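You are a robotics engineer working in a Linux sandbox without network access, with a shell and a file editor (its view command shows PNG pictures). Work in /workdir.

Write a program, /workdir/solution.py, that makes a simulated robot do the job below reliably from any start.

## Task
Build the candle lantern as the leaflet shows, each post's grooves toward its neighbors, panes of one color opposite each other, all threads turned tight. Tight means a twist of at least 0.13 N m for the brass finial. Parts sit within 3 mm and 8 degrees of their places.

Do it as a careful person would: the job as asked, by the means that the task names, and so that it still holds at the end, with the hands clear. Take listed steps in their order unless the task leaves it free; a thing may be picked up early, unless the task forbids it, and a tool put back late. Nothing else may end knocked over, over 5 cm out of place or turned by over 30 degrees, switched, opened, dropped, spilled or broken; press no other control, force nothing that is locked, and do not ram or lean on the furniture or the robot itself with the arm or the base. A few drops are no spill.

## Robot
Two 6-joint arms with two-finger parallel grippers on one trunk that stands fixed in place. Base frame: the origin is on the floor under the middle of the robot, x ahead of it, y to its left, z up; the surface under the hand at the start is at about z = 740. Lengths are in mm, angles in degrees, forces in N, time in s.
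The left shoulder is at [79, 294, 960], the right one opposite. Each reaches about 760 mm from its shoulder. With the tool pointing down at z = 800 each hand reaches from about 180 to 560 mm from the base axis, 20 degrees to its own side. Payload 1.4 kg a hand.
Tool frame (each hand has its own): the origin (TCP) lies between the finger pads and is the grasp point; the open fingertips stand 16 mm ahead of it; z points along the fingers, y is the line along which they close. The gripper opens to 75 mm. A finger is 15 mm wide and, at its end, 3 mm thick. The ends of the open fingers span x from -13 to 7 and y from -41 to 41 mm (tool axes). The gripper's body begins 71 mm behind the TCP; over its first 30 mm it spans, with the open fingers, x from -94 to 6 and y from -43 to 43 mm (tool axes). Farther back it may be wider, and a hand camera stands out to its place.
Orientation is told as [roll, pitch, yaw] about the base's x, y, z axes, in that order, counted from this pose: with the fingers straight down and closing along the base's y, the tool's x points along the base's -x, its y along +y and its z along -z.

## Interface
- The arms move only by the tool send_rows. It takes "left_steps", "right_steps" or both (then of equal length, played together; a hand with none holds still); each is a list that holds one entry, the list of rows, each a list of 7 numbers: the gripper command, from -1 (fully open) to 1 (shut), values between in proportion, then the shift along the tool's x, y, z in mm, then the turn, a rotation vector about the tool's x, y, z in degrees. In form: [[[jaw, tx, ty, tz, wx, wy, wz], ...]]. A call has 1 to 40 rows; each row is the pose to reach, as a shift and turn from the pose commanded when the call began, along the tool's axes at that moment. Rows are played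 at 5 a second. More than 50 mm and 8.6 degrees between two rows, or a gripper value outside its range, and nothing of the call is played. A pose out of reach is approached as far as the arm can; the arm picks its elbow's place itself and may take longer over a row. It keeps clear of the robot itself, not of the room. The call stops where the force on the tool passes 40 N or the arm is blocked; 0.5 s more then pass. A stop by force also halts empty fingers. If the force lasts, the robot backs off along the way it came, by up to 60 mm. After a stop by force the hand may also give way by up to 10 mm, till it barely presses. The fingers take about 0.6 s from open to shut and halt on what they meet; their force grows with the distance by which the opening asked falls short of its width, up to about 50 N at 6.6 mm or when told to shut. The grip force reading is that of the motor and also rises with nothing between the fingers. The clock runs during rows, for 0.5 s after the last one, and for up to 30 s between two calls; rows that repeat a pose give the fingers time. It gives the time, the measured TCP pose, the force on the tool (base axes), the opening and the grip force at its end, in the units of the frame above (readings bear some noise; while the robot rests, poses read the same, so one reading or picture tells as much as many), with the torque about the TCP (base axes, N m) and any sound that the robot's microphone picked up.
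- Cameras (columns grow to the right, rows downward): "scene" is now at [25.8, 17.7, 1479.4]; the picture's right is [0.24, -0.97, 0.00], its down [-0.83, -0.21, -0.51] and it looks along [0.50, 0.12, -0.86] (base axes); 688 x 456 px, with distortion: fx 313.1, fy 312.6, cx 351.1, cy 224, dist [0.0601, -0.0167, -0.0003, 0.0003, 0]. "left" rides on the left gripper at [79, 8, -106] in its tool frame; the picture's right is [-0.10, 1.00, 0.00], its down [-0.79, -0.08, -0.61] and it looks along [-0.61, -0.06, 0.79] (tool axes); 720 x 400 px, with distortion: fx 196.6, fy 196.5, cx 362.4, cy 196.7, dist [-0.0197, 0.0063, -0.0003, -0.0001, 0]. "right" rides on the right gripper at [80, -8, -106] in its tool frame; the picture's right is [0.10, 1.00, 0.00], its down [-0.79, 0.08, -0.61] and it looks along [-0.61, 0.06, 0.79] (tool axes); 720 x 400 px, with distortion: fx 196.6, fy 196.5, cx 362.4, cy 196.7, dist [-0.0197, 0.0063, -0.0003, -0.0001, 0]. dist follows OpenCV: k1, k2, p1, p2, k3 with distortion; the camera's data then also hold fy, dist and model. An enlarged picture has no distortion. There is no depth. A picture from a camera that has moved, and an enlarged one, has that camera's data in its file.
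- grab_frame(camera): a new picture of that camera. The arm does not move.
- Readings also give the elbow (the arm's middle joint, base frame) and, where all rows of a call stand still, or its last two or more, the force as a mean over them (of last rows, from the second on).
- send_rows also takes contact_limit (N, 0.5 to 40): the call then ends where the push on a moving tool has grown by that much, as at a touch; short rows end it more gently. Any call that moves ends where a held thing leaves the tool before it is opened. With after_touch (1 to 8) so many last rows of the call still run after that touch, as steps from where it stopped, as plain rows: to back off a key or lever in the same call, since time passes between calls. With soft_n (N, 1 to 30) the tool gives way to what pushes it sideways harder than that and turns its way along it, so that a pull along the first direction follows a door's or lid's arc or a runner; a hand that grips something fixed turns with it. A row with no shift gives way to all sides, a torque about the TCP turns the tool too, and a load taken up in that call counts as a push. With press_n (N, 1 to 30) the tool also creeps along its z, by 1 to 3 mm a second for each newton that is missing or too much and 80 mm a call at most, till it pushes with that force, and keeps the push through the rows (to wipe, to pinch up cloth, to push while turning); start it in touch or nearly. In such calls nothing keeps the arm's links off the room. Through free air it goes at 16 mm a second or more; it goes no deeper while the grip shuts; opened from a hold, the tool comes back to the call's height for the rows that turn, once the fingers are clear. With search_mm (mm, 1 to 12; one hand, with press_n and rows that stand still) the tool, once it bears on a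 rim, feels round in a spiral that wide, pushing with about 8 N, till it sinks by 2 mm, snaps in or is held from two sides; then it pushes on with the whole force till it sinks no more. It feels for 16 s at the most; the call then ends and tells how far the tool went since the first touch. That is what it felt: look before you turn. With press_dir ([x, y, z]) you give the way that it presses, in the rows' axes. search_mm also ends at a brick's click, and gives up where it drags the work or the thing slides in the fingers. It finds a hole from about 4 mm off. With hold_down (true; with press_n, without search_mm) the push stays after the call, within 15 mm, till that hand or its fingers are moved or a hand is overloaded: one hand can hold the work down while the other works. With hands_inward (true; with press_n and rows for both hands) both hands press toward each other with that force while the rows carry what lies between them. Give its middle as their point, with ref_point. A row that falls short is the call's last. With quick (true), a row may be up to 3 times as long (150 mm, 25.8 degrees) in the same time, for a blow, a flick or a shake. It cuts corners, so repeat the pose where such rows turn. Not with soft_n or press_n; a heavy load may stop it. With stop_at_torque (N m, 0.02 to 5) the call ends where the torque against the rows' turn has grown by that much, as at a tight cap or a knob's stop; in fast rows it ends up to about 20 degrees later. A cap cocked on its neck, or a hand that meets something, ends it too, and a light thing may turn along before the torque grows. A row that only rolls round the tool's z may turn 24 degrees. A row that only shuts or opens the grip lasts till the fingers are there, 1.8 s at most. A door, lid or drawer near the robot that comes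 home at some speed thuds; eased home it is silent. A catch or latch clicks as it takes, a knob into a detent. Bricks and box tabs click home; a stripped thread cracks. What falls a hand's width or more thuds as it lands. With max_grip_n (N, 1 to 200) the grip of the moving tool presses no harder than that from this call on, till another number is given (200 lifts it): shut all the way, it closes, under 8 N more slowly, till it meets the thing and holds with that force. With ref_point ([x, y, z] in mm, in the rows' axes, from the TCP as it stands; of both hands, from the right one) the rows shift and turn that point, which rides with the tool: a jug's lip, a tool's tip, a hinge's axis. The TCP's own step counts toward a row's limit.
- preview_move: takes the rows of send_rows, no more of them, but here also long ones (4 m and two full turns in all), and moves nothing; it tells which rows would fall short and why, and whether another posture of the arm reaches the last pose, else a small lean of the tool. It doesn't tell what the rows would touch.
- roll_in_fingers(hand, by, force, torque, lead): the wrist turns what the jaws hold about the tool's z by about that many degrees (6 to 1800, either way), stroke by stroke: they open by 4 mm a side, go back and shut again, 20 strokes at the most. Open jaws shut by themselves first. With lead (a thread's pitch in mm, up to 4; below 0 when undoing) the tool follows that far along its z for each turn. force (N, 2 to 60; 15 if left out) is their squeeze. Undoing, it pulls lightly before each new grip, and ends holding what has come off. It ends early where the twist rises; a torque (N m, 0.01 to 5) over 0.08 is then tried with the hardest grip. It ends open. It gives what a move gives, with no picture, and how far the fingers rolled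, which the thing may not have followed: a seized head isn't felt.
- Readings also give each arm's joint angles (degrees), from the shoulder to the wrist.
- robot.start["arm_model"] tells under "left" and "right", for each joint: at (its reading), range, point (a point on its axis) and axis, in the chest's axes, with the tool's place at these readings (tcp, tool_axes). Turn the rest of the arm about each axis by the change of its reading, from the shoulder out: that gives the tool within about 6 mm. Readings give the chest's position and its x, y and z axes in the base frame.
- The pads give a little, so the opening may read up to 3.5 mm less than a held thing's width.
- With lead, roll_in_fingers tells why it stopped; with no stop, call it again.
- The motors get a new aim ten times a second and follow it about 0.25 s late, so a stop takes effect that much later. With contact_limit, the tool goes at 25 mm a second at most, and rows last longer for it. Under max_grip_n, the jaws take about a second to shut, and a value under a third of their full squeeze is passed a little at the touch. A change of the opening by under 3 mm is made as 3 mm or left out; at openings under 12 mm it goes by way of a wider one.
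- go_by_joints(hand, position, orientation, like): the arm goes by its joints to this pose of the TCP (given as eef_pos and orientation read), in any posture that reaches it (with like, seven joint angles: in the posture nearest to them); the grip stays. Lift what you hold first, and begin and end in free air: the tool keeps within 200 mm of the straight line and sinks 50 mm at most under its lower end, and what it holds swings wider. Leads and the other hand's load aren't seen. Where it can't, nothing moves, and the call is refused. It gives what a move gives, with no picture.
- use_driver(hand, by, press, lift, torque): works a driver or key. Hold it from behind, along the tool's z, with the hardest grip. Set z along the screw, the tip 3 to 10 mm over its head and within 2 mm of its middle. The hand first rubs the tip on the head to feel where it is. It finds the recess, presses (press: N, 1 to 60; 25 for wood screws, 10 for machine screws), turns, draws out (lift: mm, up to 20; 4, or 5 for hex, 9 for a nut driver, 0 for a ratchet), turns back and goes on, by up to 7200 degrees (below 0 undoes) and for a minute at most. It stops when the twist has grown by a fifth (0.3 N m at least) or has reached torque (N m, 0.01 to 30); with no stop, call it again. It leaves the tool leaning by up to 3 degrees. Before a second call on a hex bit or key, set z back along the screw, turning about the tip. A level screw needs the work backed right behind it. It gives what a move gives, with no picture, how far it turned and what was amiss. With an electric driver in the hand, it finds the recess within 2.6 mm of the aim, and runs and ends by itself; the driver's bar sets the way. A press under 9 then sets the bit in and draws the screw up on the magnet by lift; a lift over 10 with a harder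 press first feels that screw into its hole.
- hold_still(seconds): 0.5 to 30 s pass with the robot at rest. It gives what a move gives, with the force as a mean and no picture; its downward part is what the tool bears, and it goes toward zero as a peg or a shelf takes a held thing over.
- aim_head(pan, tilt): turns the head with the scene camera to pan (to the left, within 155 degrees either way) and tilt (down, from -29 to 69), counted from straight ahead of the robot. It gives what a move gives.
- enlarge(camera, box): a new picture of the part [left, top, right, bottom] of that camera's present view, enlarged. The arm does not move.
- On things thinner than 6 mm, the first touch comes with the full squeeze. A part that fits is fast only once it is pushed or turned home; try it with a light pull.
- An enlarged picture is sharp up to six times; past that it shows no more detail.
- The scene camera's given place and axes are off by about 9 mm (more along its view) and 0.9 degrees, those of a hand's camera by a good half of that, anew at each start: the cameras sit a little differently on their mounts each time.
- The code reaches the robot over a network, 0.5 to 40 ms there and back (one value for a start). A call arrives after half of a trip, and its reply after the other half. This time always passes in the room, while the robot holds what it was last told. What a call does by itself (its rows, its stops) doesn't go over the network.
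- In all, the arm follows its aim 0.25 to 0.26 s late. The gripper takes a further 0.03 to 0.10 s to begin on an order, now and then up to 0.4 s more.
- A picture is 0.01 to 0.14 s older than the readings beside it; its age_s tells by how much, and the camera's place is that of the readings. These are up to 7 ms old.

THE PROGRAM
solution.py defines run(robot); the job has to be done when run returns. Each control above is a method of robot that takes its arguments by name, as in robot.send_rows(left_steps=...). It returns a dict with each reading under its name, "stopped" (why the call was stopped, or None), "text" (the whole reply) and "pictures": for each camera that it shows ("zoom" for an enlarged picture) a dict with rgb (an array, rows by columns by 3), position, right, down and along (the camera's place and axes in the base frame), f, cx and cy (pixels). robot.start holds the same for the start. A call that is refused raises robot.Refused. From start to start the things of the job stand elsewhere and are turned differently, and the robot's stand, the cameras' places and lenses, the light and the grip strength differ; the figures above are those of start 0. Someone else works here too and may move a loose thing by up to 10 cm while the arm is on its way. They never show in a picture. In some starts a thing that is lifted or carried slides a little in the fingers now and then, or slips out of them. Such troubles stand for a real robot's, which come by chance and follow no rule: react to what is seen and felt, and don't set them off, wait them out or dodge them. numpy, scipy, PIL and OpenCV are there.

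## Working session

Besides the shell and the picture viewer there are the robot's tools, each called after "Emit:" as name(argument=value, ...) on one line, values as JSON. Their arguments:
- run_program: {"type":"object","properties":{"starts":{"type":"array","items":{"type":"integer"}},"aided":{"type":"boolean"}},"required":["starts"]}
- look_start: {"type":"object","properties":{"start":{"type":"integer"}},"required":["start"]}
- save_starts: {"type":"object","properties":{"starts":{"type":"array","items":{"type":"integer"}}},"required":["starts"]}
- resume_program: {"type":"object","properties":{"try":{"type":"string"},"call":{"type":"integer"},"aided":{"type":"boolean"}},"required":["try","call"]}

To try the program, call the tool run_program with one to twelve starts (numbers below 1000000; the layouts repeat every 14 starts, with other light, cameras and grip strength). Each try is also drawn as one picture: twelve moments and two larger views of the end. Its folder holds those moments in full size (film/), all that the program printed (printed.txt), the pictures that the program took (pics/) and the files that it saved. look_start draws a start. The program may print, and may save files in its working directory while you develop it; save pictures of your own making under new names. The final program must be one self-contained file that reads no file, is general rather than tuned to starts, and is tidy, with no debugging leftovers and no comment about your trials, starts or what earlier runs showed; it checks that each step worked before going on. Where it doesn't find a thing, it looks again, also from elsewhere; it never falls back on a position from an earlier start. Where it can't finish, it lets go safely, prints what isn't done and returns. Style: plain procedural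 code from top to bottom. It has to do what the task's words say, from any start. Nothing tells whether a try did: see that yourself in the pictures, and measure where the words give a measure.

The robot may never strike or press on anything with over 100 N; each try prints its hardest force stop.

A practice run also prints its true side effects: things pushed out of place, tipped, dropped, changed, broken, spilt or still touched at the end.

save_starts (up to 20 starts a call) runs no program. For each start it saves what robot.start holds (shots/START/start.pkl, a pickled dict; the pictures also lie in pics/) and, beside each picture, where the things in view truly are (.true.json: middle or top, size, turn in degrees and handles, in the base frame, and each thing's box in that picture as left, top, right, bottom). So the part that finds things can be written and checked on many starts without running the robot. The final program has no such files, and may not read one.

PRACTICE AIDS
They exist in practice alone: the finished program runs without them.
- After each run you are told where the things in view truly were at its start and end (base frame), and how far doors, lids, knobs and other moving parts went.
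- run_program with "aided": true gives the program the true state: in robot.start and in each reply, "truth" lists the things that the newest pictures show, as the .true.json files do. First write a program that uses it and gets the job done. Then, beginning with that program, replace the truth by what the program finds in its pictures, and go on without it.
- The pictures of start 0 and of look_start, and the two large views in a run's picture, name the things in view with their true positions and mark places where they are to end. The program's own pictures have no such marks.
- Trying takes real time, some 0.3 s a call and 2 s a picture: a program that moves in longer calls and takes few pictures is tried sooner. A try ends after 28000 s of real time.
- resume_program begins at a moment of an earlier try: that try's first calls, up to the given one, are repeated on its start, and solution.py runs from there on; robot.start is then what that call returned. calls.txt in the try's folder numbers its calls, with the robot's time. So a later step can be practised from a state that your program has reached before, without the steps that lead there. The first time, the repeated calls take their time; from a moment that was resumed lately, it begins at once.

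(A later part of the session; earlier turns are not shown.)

```bash
cd /workdir/src; wc -l *.py; cat mk.sh
```

```text
    40 e_drop.py
    43 e_lever.py
     6 e_pane0.py
    19 e_pane1.py
    19 e_pane2.py
    20 e_pane3.py
    12 e_pane4.py
    22 e_prev.py
    15 e_settle.py
    21 e_survey.py
    28 e_turn.py
     7 ed.py
    47 fake.py
   229 p1_kin.py
   251 p2_shapes.py
   295 p3_move.py
   318 p4_see.py
   253 p5_find.py
    92 p6_cal.py
   304 p6z_hunt.py
   203 p7_plan.py
   262 p8_act.py
    99 p8x_push.py
   168 p8y_pane.py
    90 p8z_turn.py
   291 p9_job.py
     7 plan_view.py
     5 sv.py
    33 t_a.py
    26 t_b.py
    56 t_c.py
    59 t_c2.py
    56 t_c3.py
    18 t_d.py
    11 t_e.py
     4 t_f.py
    21 t_g.py
    13 t_h.py
     9 t_i.py
    13 t_j.py
    17 t_k.py
    27 t_l.py
    20 t_m.py
    34 t_n.py
    11 t_o.py
    13 t_p.py
    15 t_q.py
    14 t_r.py
    19 t_s.py
    22 t_t.py
     4 t_u.py
    25 t_v.py
    16 t_w.py
    20 t_x.py
    13 t_y.py
     8 t_z.py
   134 x_dev.py
  3897 total
cd /workdir/src; cat p[0-9]*.py x_dev.py $1 > ../solution.py; python3 -m py_compile ../solution.py
```

```bash
cd /workdir/src; cat p9_job.py; cat x_dev.py
```

```text
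# ---------------------------------------------------------------- the job

SITE_MIDDLE = np.array([335., 0, TABLE])
TWINS = {'post': QUARTERS[:1], 'frame': QUARTERS, 'pink pane': QUARTERS[::2], 'teal pane': QUARTERS[::2],
         'cup': ANY_TURN, 'candle': ANY_TURN, 'finial': ANY_TURN}


def need(body):
    if not found(body):
        raise Trouble('the %s is not in sight' % body.name)
    return body


def move_best(bodies, goal):
    """Carries the one of these bodies to the goal for which that is easiest. Gives whether there was a way."""
    plans = [(choose(need(body), goal), body) for body in bodies]
    plans = [(plan, body) for plan, body in plans if plan]
    if plans:
        plan, body = min(plans, key=lambda pair: pair[0].cost)
        carry(body, goal, plan)
    return bool(plans)


def footprint(body, T):
    outline = line_points(rim(body.shape.box[:4, :2], 0), 12)[0]
    return apply(T, np.vstack([outline, outline * .5]))


def free_places(body, lane):
    """Some free places on the table within easy reach, clear of the lantern's site and of a lane, and their costs."""
    radius = body.shape.radius
    places = WORK_AREA[(room_on_table(WORK_AREA) > radius + 25) & (np.abs(distance_to_arms(WORK_AREA) - 370) < 130)]
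    places = places[(np.abs(places - world.site)[:, :2].max(1) > 115 + radius) & (np.abs(places[:, 1]) < 470) & (places[:, 0] > 230)]
    room = floor_points([body]).query(places[:, :2])[0] - radius
    costs = length(places - spot(body)) / 300 + np.maximum(70 - room, 0) / 20 + (np.abs(places[:, 1]) < 130) * (places[:, 0] > world.site[0])
    costs += 2 * (np.abs(places - world.site)[:, :2] < (85 + radius, 215 + radius)).all(1) * (places[:, 1] * spot(world.bodies['rack'])[1] > 0)
    costs[(room < 12) | (cKDTree(lane).query(places)[0] < 85 + radius)] = np.inf
    best = []
    while len(best) < 10 and np.isfinite(costs).any():
        best.append((*places[costs.argmin()], costs.min()))
        costs[length(places - best[-1][:3]) < 40] = np.inf
    best = np.reshape(best, (-1, 4))
    return best[:, :3], best[:, 3]


def set_aside(body, lane=NOWHERE[None, :3, 3]):
    """Stands a body on a free part of the table, or a pane in the rack. Gives whether there was a way.

    A fallen part may be let go at a lean from which it rights itself, or else be laid on its side for another grip.
    """
    if body.kind in PANES:
        rack = need(world.bodies['rack'])
        return move_best([body], targets(rack, vacant(SLOT_SEATS, family(rack)[1:])[:, None] @ QUARTERS[::2], RACK_TOP - RACK_FLOOR))
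    places, costs = free_places(body, lane)
    leans = RIGHTING[body.kind].leans if body.fallen else ()
    ways = (LEFT, -LEFT) if body.kind in ROUND else (LEFT, -LEFT, AHEAD, -AHEAD)
    attitudes = np.array([np.eye(3)] + [about(way, lean) for lean in leans for way in ways])
    turns = about(UP, yaw_of(where(body)) + ALL_ROUND[::2])[:, None] @ attitudes
    poses = pose(places[:, None, None], turns) @ pose(-body.shape.middle)
    poses = raised(poses, TABLE - (poses[..., 2, :3] @ np.vstack(body.shape.solids).T).min(-1) - poses[..., 2, 3])
    outward = unit((places - [min(map(shoulder, SIDE), key=lambda s: length(s - p)) for p in places]) * (1, 1, 0))
    awkward = np.maximum((poses[..., :3, 2] * outward[:, None, None]).sum(-1), 0)
    return len(places) and move_best([body], targets(None, poses, costs=costs[:, None, None] + lean_of(poses) / 15 + 2 * awkward * (lean_of(poses) > 60)))


def insist(done, text, *bodies):
    if not done:
        raise Trouble('there is no way to ' + text % tuple(b.name for b in bodies), *bodies[:1])


def choose_site():
    """A place for the base that both arms reach well and where few things have to make room."""
    base = world.bodies['base']
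    sites = SITE_MIDDLE + np.stack(np.meshgrid(np.arange(-35, 90, 10), np.arange(-80, 81, 10), 0), -1).reshape(-1, 3)
    costs = (length(sites - SITE_MIDDLE) / 70) ** 2 + 100. * (room_on_table(footprint(base, pose(sites))).min(-1) < 12)
    for body in things():
        if body.parent is None and found(body) and body is not base:
            gap = site_gap(body, sites)
            if body.kind in ROUND + ('frame',):
                costs += 1.5 * (gap < 30)
            else:
                costs += 100. * (gap < 15) + (np.maximum(110 - gap, 0) / 50) ** 2
    return sites[costs.argmin()]


def site_gap(body, sites):
    return np.abs(footprint(body, where(body)) - sites[..., None, :])[..., :2].max(-1).min(-1) - 70


def stand_base():
    """Brings the base to where both arms reach it, square to the robot."""
    base = need(world.bodies['base'])
    if length(spot(base) - world.site) < 25 and abs(wrap(yaw_of(where(base)), 90)) < 7:
        return False
    for body in things(*ROUND, 'frame'):
        if found(body) and body.parent is None and site_gap(body, world.site) < 25:
            insist(set_aside(body), 'set the %s aside', body)
            return True
    insist(move_best([base], targets(None, pose(world.site) @ QUARTERS)), 'move the %s', base)
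    return True


def in_lantern(*kinds):
    return [b for b in things(*kinds) if b.parent is world.bodies['base']]


def seated(body, seat):
    """Whether a part sits in this seat. One that has fallen into it has to be taken up and set down properly."""
    miss = miss_of(body, world.bodies['base'], seat @ TWINS[body.kind][np.abs(wrap(yaw_of(inverse(seat @ TWINS[body.kind]) @ body.local))).argmin()])
    sunk = 8 * (body.kind == 'finial')
    in_place = length(miss[:2]) < 2.6 and -2.2 - sunk < miss[2] < 2.2 and length(miss[3:5]) < 5 and abs(miss[5]) < 6
    return in_place and not body.dropped


def vacant(seats, parts):
    return np.array([seat for seat in seats if all(length(b.local[:2, 3] - seat[:2, 3]) > 30 for b in parts)]).reshape(-1, 4, 4)


def fit_parts(kind, seats=None):
    """Sets the next part of this kind into one of the seats."""
    base, seats = need(world.bodies['base']), SEATS[kind] if seats is None else seats
    right = [b for b in in_lantern(kind) if any(seated(b, seat) for seat in seats)]
    if len(right) == len(things(kind)):
        return False
    loose = [need(b) for b in things(kind) if not any(b is r for r in right)]
    loose = [b for b in loose if b.parent is base or b.fallen] or loose
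    if not move_best(loose, targets(base, vacant(seats, right)[:, None] @ TWINS[kind], ENTRY[kind])):
        bring_nearer(loose[0])
    return True


def bring_nearer(body):
    if body.parent is world.bodies['rack']:
        drag_rack()
    else:
        insist(set_aside(body) or lies_flat(body) and raise_pane(body) or body.parent is None and nudge(body), 'reach the %s', body)


def fit_posts():
    """Puts the next post on a rod, or turns one that is on its rod until its grooves face its neighbours."""
    base, posts = need(world.bodies['base']), in_lantern('post')
    for post in posts:
        seat = SEATS['post'][length(SEATS['post'][:, :2, 3] - post.local[:2, 3]).argmin()]
        if not seated(post, seat):
            turns = np.array([0.] if abs(wrap(yaw_of(seat) - yaw_of(post.local))) < 135 else [0., 90, -90])
            insist(move_best([post], targets(base, seat @ upright(yaw=turns), 8, 2. * (turns != 0), True)), 'turn the %s', post)
            return True
    loose = [need(b) for b in things('post') if b.parent is not base]
    if loose and not move_best(loose, targets(base, vacant(SEATS['post'], posts)[:, None] @ QUARTERS, ENTRY['post'], (0, 3, 4, 3))):
        bring_nearer(loose[0])
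    return bool(loose)


def fit_panes(kind):
    """Panes of one colour go opposite each other."""
    sides = SEATS[kind]
    for pane in in_lantern(*PANES)[:1]:
        side = length(sides[:, :2, 3] - pane.local[:2, 3]).argmin()
        sides = sides[(side + (pane.kind != kind)) % 2::2]
    return fit_parts(kind, sides)


def rack_goal(ends, costs):
    """Those of the poses to which the rack can be dragged straight without touching anything."""
    rack = world.bodies['rack']
    ways = where(rack) @ from_six(to_six(inverse(where(rack)) @ ends)[:, None] * np.linspace(.2, 1, 5)[:, None])
    points = footprint(rack, ways)
    gaps = floor_points([rack]).query(points[..., :2], distance_upper_bound=50)[0].min(-1)
    free = (gaps > np.linspace(4, 14, 5)).all(-1) & (room_on_table(points).min((1, 2)) > 5)
    best = np.argsort(np.where(free, costs, np.inf))[:min(free.sum(), 40)]
    return targets(None, ends[best], 0, costs[best], True)


def drag_rack():
    """Drags the rack just so far that its panes are within reach."""
    rack = world.bodies['rack']
    if world.rack_home is None:
        world.rack_home = where(rack)
    moves = world.random.uniform(-1, 1, (3000, 3)) * (300, 300, 65) * world.random.uniform(.15, 1, (3000, 1))
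    ends = upright(spot(rack) + moves * (1, 1, 0), yaw_of(where(rack)) + moves[:, 2])
    costs, tilts = length(moves * (1, 1, 2)) / 100, np.array([0, 15, 30, 40, 50])
    grasps = pinches([(0, 0, PANE_HEIGHT - 12)], (0, 180), tilts, 0)
    for pane in family(rack)[1:]:
        picks = ends[:, None] @ pane.local @ grasps
        picks = np.stack([picks, raised(picks, 45)], -3)
        costs += np.min([(strain(hand, picks) + np.repeat(tilts, 2) / 100).min(-1) for hand in SIDE], 0) / 2
    insist(move_best([rack], rack_goal(ends[np.isfinite(costs)], costs[np.isfinite(costs)])), 'draw the %s nearer', rack)


def return_rack():
    if world.rack_home is None:
        return False
    rack = need(world.bodies['rack'])
    miss = miss_of(rack, None, world.rack_home)
    if length(miss[:2]) < 32 and abs(miss[5]) < 16:
        return False
    moves = world.random.uniform(-1, 1, (200, 3)) * (16, 16, 9)
    ends = world.rack_home @ upright(moves * (1, 1, 0), moves[:, 2])
    insist(move_best([rack], rack_goal(ends, length(moves) / 30)), 'push the %s back', rack)
    return True


def tighten_finials():
    loose = [finial for finial in in_lantern('finial') if not finial.tight]
    if loose:
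        screw_down(loose[0])
    return bool(loose)


def prepare():
    first_survey()
    world.rack_home = None
    for hand in SIDE:
        calibrate(hand)
    resurvey()
    world.site = choose_site()


STEPS = [('stand the base within reach', stand_base),
         ('set the cup into the recess', fit_parts, 'cup'),
         ('stand the candle in the cup', fit_parts, 'candle'),
         ('slide the posts onto the rods', fit_posts),
         ('slide in the pink panes', fit_panes, 'pink pane'),
         ('slide in the teal panes', fit_panes, 'teal pane'),
         ('put the rack back', return_rack),
         ('lay on the top frame', fit_parts, 'frame'),
         ('put on the finials', fit_parts, 'finial'),
         ('turn the finials tight', tighten_finials)]


def finish_carrying():
    """Brings a load that is still in a hand to its goal. One that keeps giving trouble is set down and inspected."""
    for hand, arm in world.arms.items():
        load = load_of(hand)
        if load:
            arm.tries += 1
            if arm.tries > 2 or not move_best([load], arm.goal):
                load.fallen = load.kind in RESTING
                insist(set_aside(load), 'set the %s down', load)
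            return True
    return False


def tidy_up():
    """Stands a fallen part up again. Panes are picked up when their turn comes."""
    return any(set_aside(body) or nudge(body) for body in standing() if body.fallen and body.kind not in PANES)


def persist(step, *arguments):
    """Repeats a step until it has nothing left to do. A step gives True when it has acted."""
    troubles, suspects = 0, []
    for _ in range(50):
        try:
            if suspects:
                regroup(suspects.pop())
            if not (finish_carrying() or tidy_up() or step(*arguments)):
                return
        except Trouble as trouble:
            troubles, suspects = troubles + 1, [trouble.suspect]
            if troubles > 11:
                raise
            print('Trying again:', trouble)
    raise Trouble('the step does not come to an end')


def clear_hands():
    """Puts down what the hands still hold and swings them aside."""
    for hand in SIDE:
        for action in (back_out, put_down, park):
            try:
                action(hand)
            except Trouble as trouble:
                print('The %s hand:' % hand, trouble)


def put_down(hand):
    if load_of(hand):
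        set_aside(load_of(hand))


def run(robot):
    begin(robot)
    undone = [text for text, *_ in STEPS]
    try:
        prepare()
        for _, step, *arguments in STEPS:
            persist(step, *arguments)
            undone.pop(0)
    except Trouble as trouble:
        print('Giving up: %s. Not done: %s.' % (trouble, '; '.join(undone)))
    clear_hands()


# ---- dev hooks
import pickle, time, os
cv2.setNumThreads(1)
np.set_printoptions(precision=1, suppress=True, linewidth=200)
LOG = []; STATES = {}; DEV = Record(calls=0, t0=time.time(), pics=[], out=None)
def say(*a):
    if DEV.out: DEV.out.write('%4d %4.0fs ' % (DEV.calls, world.reply['clock']) + ' '.join(map(str, a)) + '\n'); DEV.out.flush()
def state():
    return pickle.dumps(dict(bodies={n: (b.kind, b.local, b.parent and b.parent.name, {k: v for k, v in vars(b).items() if k not in ('hints', 'name', 'kind', 'local', 'parent', 'shape')}) for n, b in world.bodies.items()},
        arms={h: {k: (vars(v) if k == 'errors' else v) for k, v in vars(a).items() if k not in ('body', 'grip')} for h, a in world.arms.items()},
        lenses={c: vars(l) for c, l in world.lenses.items()}, reply={a: v for a, v in world.reply.items() if a not in ('pictures', 'text', 'truth')},
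        rest={k: v for k, v in vars(world).items() if k not in ('bodies', 'arms', 'lenses', 'reply', 'robot', 'last', 'note', 'truth')}))
def restore(s):
    s = pickle.loads(s); world.bodies = {}; vars(world).update(s['rest']); world.reply = s['reply']; world.lenses = {c: Record(**l) for c, l in s['lenses'].items()}
    for n, (k, T, p, x) in s['bodies'].items(): vars(add_body(n, k, T)).update(x)
    for n, (k, T, p, x) in s['bodies'].items(): world.bodies[n].parent = p and world.bodies[p]
    world.arms = {h: Record(**dict(a, errors=Record(**a['errors'])), body=world.bodies[h + ' hand'], grip=world.bodies[h + ' grip']) for h, a in s['arms'].items()}
    note_readings()
_command = command
def command(name, **k):
    r = _command(name, **k); DEV.calls += 1
    if DEV.calls > getattr(DEV, 'last_call', 1e9): raise KeyError('enough')
    if 'truth' in r:
        fresh = r['truth']; world.truth = fresh + [t for t in getattr(world, 'truth', []) if DEV.calls - t.get('call', 0) < 6 and all(t['centre'] != u['centre'] for u in fresh)]
        for t in fresh: t['call'] = DEV.calls
    if name == 'enlarge':
        p = r['pictures']['zoom']; DEV.pics.append(dict({a: p[a] for a in ('f', 'cx', 'cy', 'position', 'right', 'down', 'along')}, cam=k['camera'], rgb=cv2.imencode('.jpg', p['rgb'], [1, 93])[1]))
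    else:
        snd = [l for l in r['text'].splitlines() if not l.startswith(('left_', 'right_', 'clock', 'chest', 'head', 'stopped')) and 'joints allow' not in l]
        if r['stopped'] or snd: say('   STOP', (r['stopped'] or '').split('(')[0][8:] + 'touch' if 'as was asked' in (r['stopped'] or '') else r['stopped'], snd or '', *[world.arms[h].force for h in SIDE if h + '_steps' in k])
    return r
def traced(name, before=None, after=None, keep=False):
    f = globals()[name]
    def g(*a, **k):
        if before: say(name, *before(*a, **k))
        st, n, calls = keep and state(), len(DEV.pics), DEV.calls
        try:
            r = f(*a, **k)
            if after: say('  ' + name, *after(r, *a, **k))
            return r
        except Trouble as t:
            say('  ' + name, 'TROUBLE', t); raise
        finally:
            if keep: LOG.append(dict(f=name, call=calls, args=[getattr(x, 'name', x if isinstance(x, str) else None) for x in a], state=st, pics=DEV.pics[n:], after=state()))
    globals()[name] = g
def dev_look(r, hand, subject):
    res = DEV.fit; arm = world.arms[hand]; load = load_of(hand); o = [hand[0], 'n%d' % len(r)]
    for b in {id(x): x for x in (load, subject and lineage(subject)[-1], subject) if x}.values(): o.append('%s %.2f/%d' % (b.name, res.share[b.name], res.count[b.name]))
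    o += ['drift %.1f/%.1f' % tuple(length(to_six(inverse(tool_at0(hand)) @ hand_pose(hand)).reshape(2, 3))), 'off %.1f' % length(read_pose(hand)[:3, 3] - arm.aim[:3, 3])]
    if load: o += ['slide', to_six(arm.grip.local)]
    if load and getattr(DEV, 'goal', None): o += ['miss', miss_of(load, DEV.goal[0].parent, DEV.goal[1])]
    elif subject: o += ['at', to_six(subject.local)]
    return o
_fit = fit
def fit(*a, **k):
    DEV.fit = _fit(*a, **k); return DEV.fit
def tool_at0(hand): return arm_errors(hand, world.arms[hand].errors.values).root @ chain(hand, world.arms[hand].joints)[0]
def dev_carry(body, goal, plan):
    DEV.goal = (goal, plan.target); STATES[DEV.calls] = state()
    return body.name, plan.hand, 'tilt %.0f cost %.1f' % (np.degrees(np.arccos(np.clip(-plan.grasp[2, 2], -1, 1))), plan.cost), 'to', to_six(plan.target), 'real %d' % (time.time() - DEV.t0)
def dev_start():
    DEV.out = open('trace.txt', 'w')
    traced('look', None, dev_look, True); traced('carry', dev_carry); traced('regroup', lambda s: (s and s.name, STATES.__setitem__(DEV.calls, state()) or ''))
    traced('find', None, lambda r, p, b: (b.name, spot(b), '%.2f' % DEV.fit.overall)); traced('watch', None, lambda r, h, p, a, q=None, ignore=(): (h, 'dist %.0f along %.2f' % (length(spot(world.bodies[h]) - p.mean(0)), abs(a @ (spot(world.bodies[h]) - p.mean(0))) / length(spot(world.bodies[h]) - p.mean(0))))); traced('resurvey', None, None, True)
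    traced('feel_way', None, lambda r, h, T, s, l: ('left %.1f' % r, world.arms[h].force)); traced('take', None, lambda r, b, p: ('width', world.arms[p.hand].opening))
    traced('calibrate', None, lambda r, h: (world.arms[h].errors.values,)); traced('travel'); traced('felt_twist', None, lambda r, h, n: ('%.2f' % r, 'grip', world.reply[h + '_finger_force'])); traced('screw_down', lambda f: (f.name, STATES.__setitem__(DEV.calls, state()) or '')); traced('seek_from_above', lambda l: ([b.name for b in l],)); hunt_hooks()
    traced('persist', lambda step, *a: (step.__name__, STATES.__setitem__(DEV.calls, state()) or ''))
    for n, a in globals().get('MORE', {}).items(): traced(n, *a)
TRUTH = {}
def pack(p): return dict(cam=p.camera.name, f=p.f, cx=p.centre[0], cy=p.centre[1], rgb=cv2.imencode('.jpg', np.clip(p.rgb, 0, 255).astype(np.uint8), [1, 93])[1])
def true_near(body):
    key = {'candle': 'pillar', 'post': 'grooved', 'finial': 'finial'}.get(body.kind, body.kind)
    c = [t for t in getattr(world, 'truth', []) if key in t['name'] and 'holder' not in t['name'] and (key != 'cup' or 'pillar' not in t['name'])]
    m = middle_of(body.kind, where(body)) if found(body) else None
    c = [t for t in c if t['tilt'] > 4] or c if m is None else sorted(c, key=lambda t: length(m - t['centre']))[:1]
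    return [(t['centre'], t['yaw'], t['tilt']) for t in c]
def hunt_hooks():
    global recognise, find_lost, likeliest
    r0, f0, l0 = recognise, find_lost, likeliest
    def likeliest(pictures, body, *a):
        DEV.guesses = g = l0(pictures, body, *a)
        say('   likeliest', body.name, len(pictures), g.scores.round(2).tolist(), *[np.append(middle_of(body.kind, T), lean_of(T)).round() for T in g.poses[:3]]); return g
    def recognise(pictures, body, T, least):
        e = dict(f='recognise', call=DEV.calls, body=body.name, T=T, state=state(), pics=[pack(p) for p in pictures], truth=getattr(world, 'truth', None)); LOG.append(e)
        r = r0(pictures, body, T, least); e['after'] = state()
        say('  recognise', body.name, r, *([middle_of(body.kind, where(body)), 'lean %.0f' % lean_of(where(body)), 'fallen' * int(body.fallen), body.parent and body.parent.name, 'score %.2f' % DEV.guesses.score(where(body))] if r else []), 'TRUE', true_near(body)); return r
    def find_lost(picture, lost):
        LOG.append(dict(f='find_lost', call=DEV.calls, lost=[b.name for b in lost], state=state(), pics=[pack(picture)], truth=getattr(world, 'truth', None)))
        say('  find_lost', picture.camera.name, [(b.name, true_near(b)) for b in lost if not found(b)]); f0(picture, lost)
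def dump():
    STATES[DEV.calls] = state()
    pickle.dump(dict(log=LOG, states=STATES), open('log.pkl', 'wb')); import resource; say('END real %d cpu %d MB %d' % (time.time() - DEV.t0, time.process_time(), resource.getrusage(0).ru_maxrss // 1024))
_astray = astray
def astray(hand, aim, give):
    r = _astray(hand, aim, give)
    if r: say('   ASTRAY', to_six(inverse(aim) @ read_pose(hand)), solve_joints(hand, aim), world.arms[hand].readings, [l for l in world.reply['text'].splitlines() if not l.startswith(('left_', 'right_', 'clock', 'chest', 'head'))])
    return r
_run = run
def run(robot):
    dev_start()
    try: _run(robot)
    except Exception as e:
        import traceback; say('CRASH', traceback.format_exc()); print('CRASH', repr(e)[:200])
    finally: dump()
def from_truth(t):
    g = lambda n: [x for x in t if n in x['name']]
    at = lambda x, z=0: upright([x['centre'][0], x['centre'][1], TABLE + z], x['yaw'])
    for n in ('base', 'frame', 'cup', 'pillar'):
        for x in g(n): add_body(n.replace('pillar', 'candle'), n.replace('pillar', 'candle'), at(x))
    for i, x in enumerate(g('finial')): add_body('finial %d' % i, 'finial', at(x))
    for n, par, z in (('grooved', 'holder', 12), ('pane', 'rack', 8)):
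        if not g(n): continue
        p = add_body(par, par, upright([*np.mean([x['centre'] for x in g(n)], 0)[:2], TABLE], g(n)[0]['yaw']))
        for i, x in enumerate(g(n)):
            k = 'post' if n == 'grooved' else x['name']
            b = add_body('%s %d' % (k, i), k, at(x, z)); attach(b, p)
            if z == 8: y = min(SLOTS, key=lambda y: abs(y - b.local[1, 3])); b.local = pose((0, y, 8), about([1, 0, 0], -2.2 * np.sign(b.local[1, 3] - y)))
def draw(picture, bodies=None, scale=1, pixels=4):
    im = cv2.resize(np.clip(picture.rgb, 0, 255).astype(np.uint8), None, fx=scale, fy=scale, interpolation=cv2.INTER_CUBIC); faces = blockers(picture)
    for b in bodies or things():
        seen, n = edges_in(picture, b, faces, pixels)
        for x, y in np.round((project(picture, seen) + .5) * scale - .5).astype(int): im[y, x] = (0, 255, 255) if 'teal' not in b.kind else (255, 0, 0)
    return im
def shot(name, points, cams=('left', 'right', 'scene'), pad=16):
    for c in cams:
        if c == 'scene' or in_view(c, hand_pose(c), points).any():
            cv2.imwrite('shot_%s_%s.jpg' % (name, c), draw(snap(c, points, pad), standing())[..., ::-1])
def truth_of(key): return [(t['centre'], t['yaw'], t['tilt']) for t in getattr(world, 'truth', []) if key in t['name']]
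def pl(b): return np.append(middle_of(b.kind, where(b)), [np.degrees(np.angle(as_numbers(where(b))[1] ** 2)) / 2, lean_of(where(b))]) if found(b) else None
MORE = dict(push=(lambda b, p, m: (b.name, p.hand, 'cost %.1f' % p.cost, pl(b), '->', middle_of(b.kind, m @ where(b)), 'turn %.0f' % yaw_of(m), STATES.__setitem__(DEV.calls, state()) or ''), lambda r, b, p, m: (pl(b), true_near(b))),
            tip_up=(lambda p, q: (q.hand, 'cost %.1f' % q.cost, misfit(q, *as_numbers(where(p))), STATES.__setitem__(DEV.calls, state()) or ''), lambda r, p, q: (pl(p), true_near(p))),
            touch_down=(None, lambda r, *a: ('%.1f' % r,)), nudge=(lambda b: (b.name, pl(b)), lambda r, b: (r,)))
```

```bash
cd /workdir/src; sh mk.sh; cat tr.sh last.sh
```

```text
# tr.sh run start... : short trace
r=$1; shift
for s in "$@"; do echo "== $s"; grep -E "DROP|TROUBLE|recognise|carry [a-z]+ ?[a-z0-9]* ?[0-9]? (left|right)|END|GAVE|seek|ASTRAY|CRASH|STOP [^i]*(force|blocked)" /workdir/runs/${r}_start$s/trace.txt | grep -v "carry TROUBLE\|travel TROUBLE.*slipped\|take TROUBLE.*not where\|KeyError" | python3 -c "
import sys,re
last=None
for l in sys.stdin:
    l=re.sub(r' +',' ',l.rstrip()); l=re.sub(r'\.0\b','',l); l=re.sub(r'(\d)\.\d*(?=[ \]])',r'\1',l) if 'carry' in l else l; l=re.sub(r' real \d+$','',l)
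    k=re.sub(r'[\d.]+','',l.split('TRUE')[0])+l.split('TRUE')[-1][:30]*('TRUE' in l)
    if k!=last: print(l[:150])
    last=k
"; done
cd /workdir/runs; grep -vE "feel_way|^ *[0-9]+ +[0-9]+s travel|  watch|likeliest|STOP in row.*touch" $(ls -d 0*|tail -1)/trace.txt | sed 's/  */ /g; s/\.0\b//g' | cut -c1-${1:-190}
```

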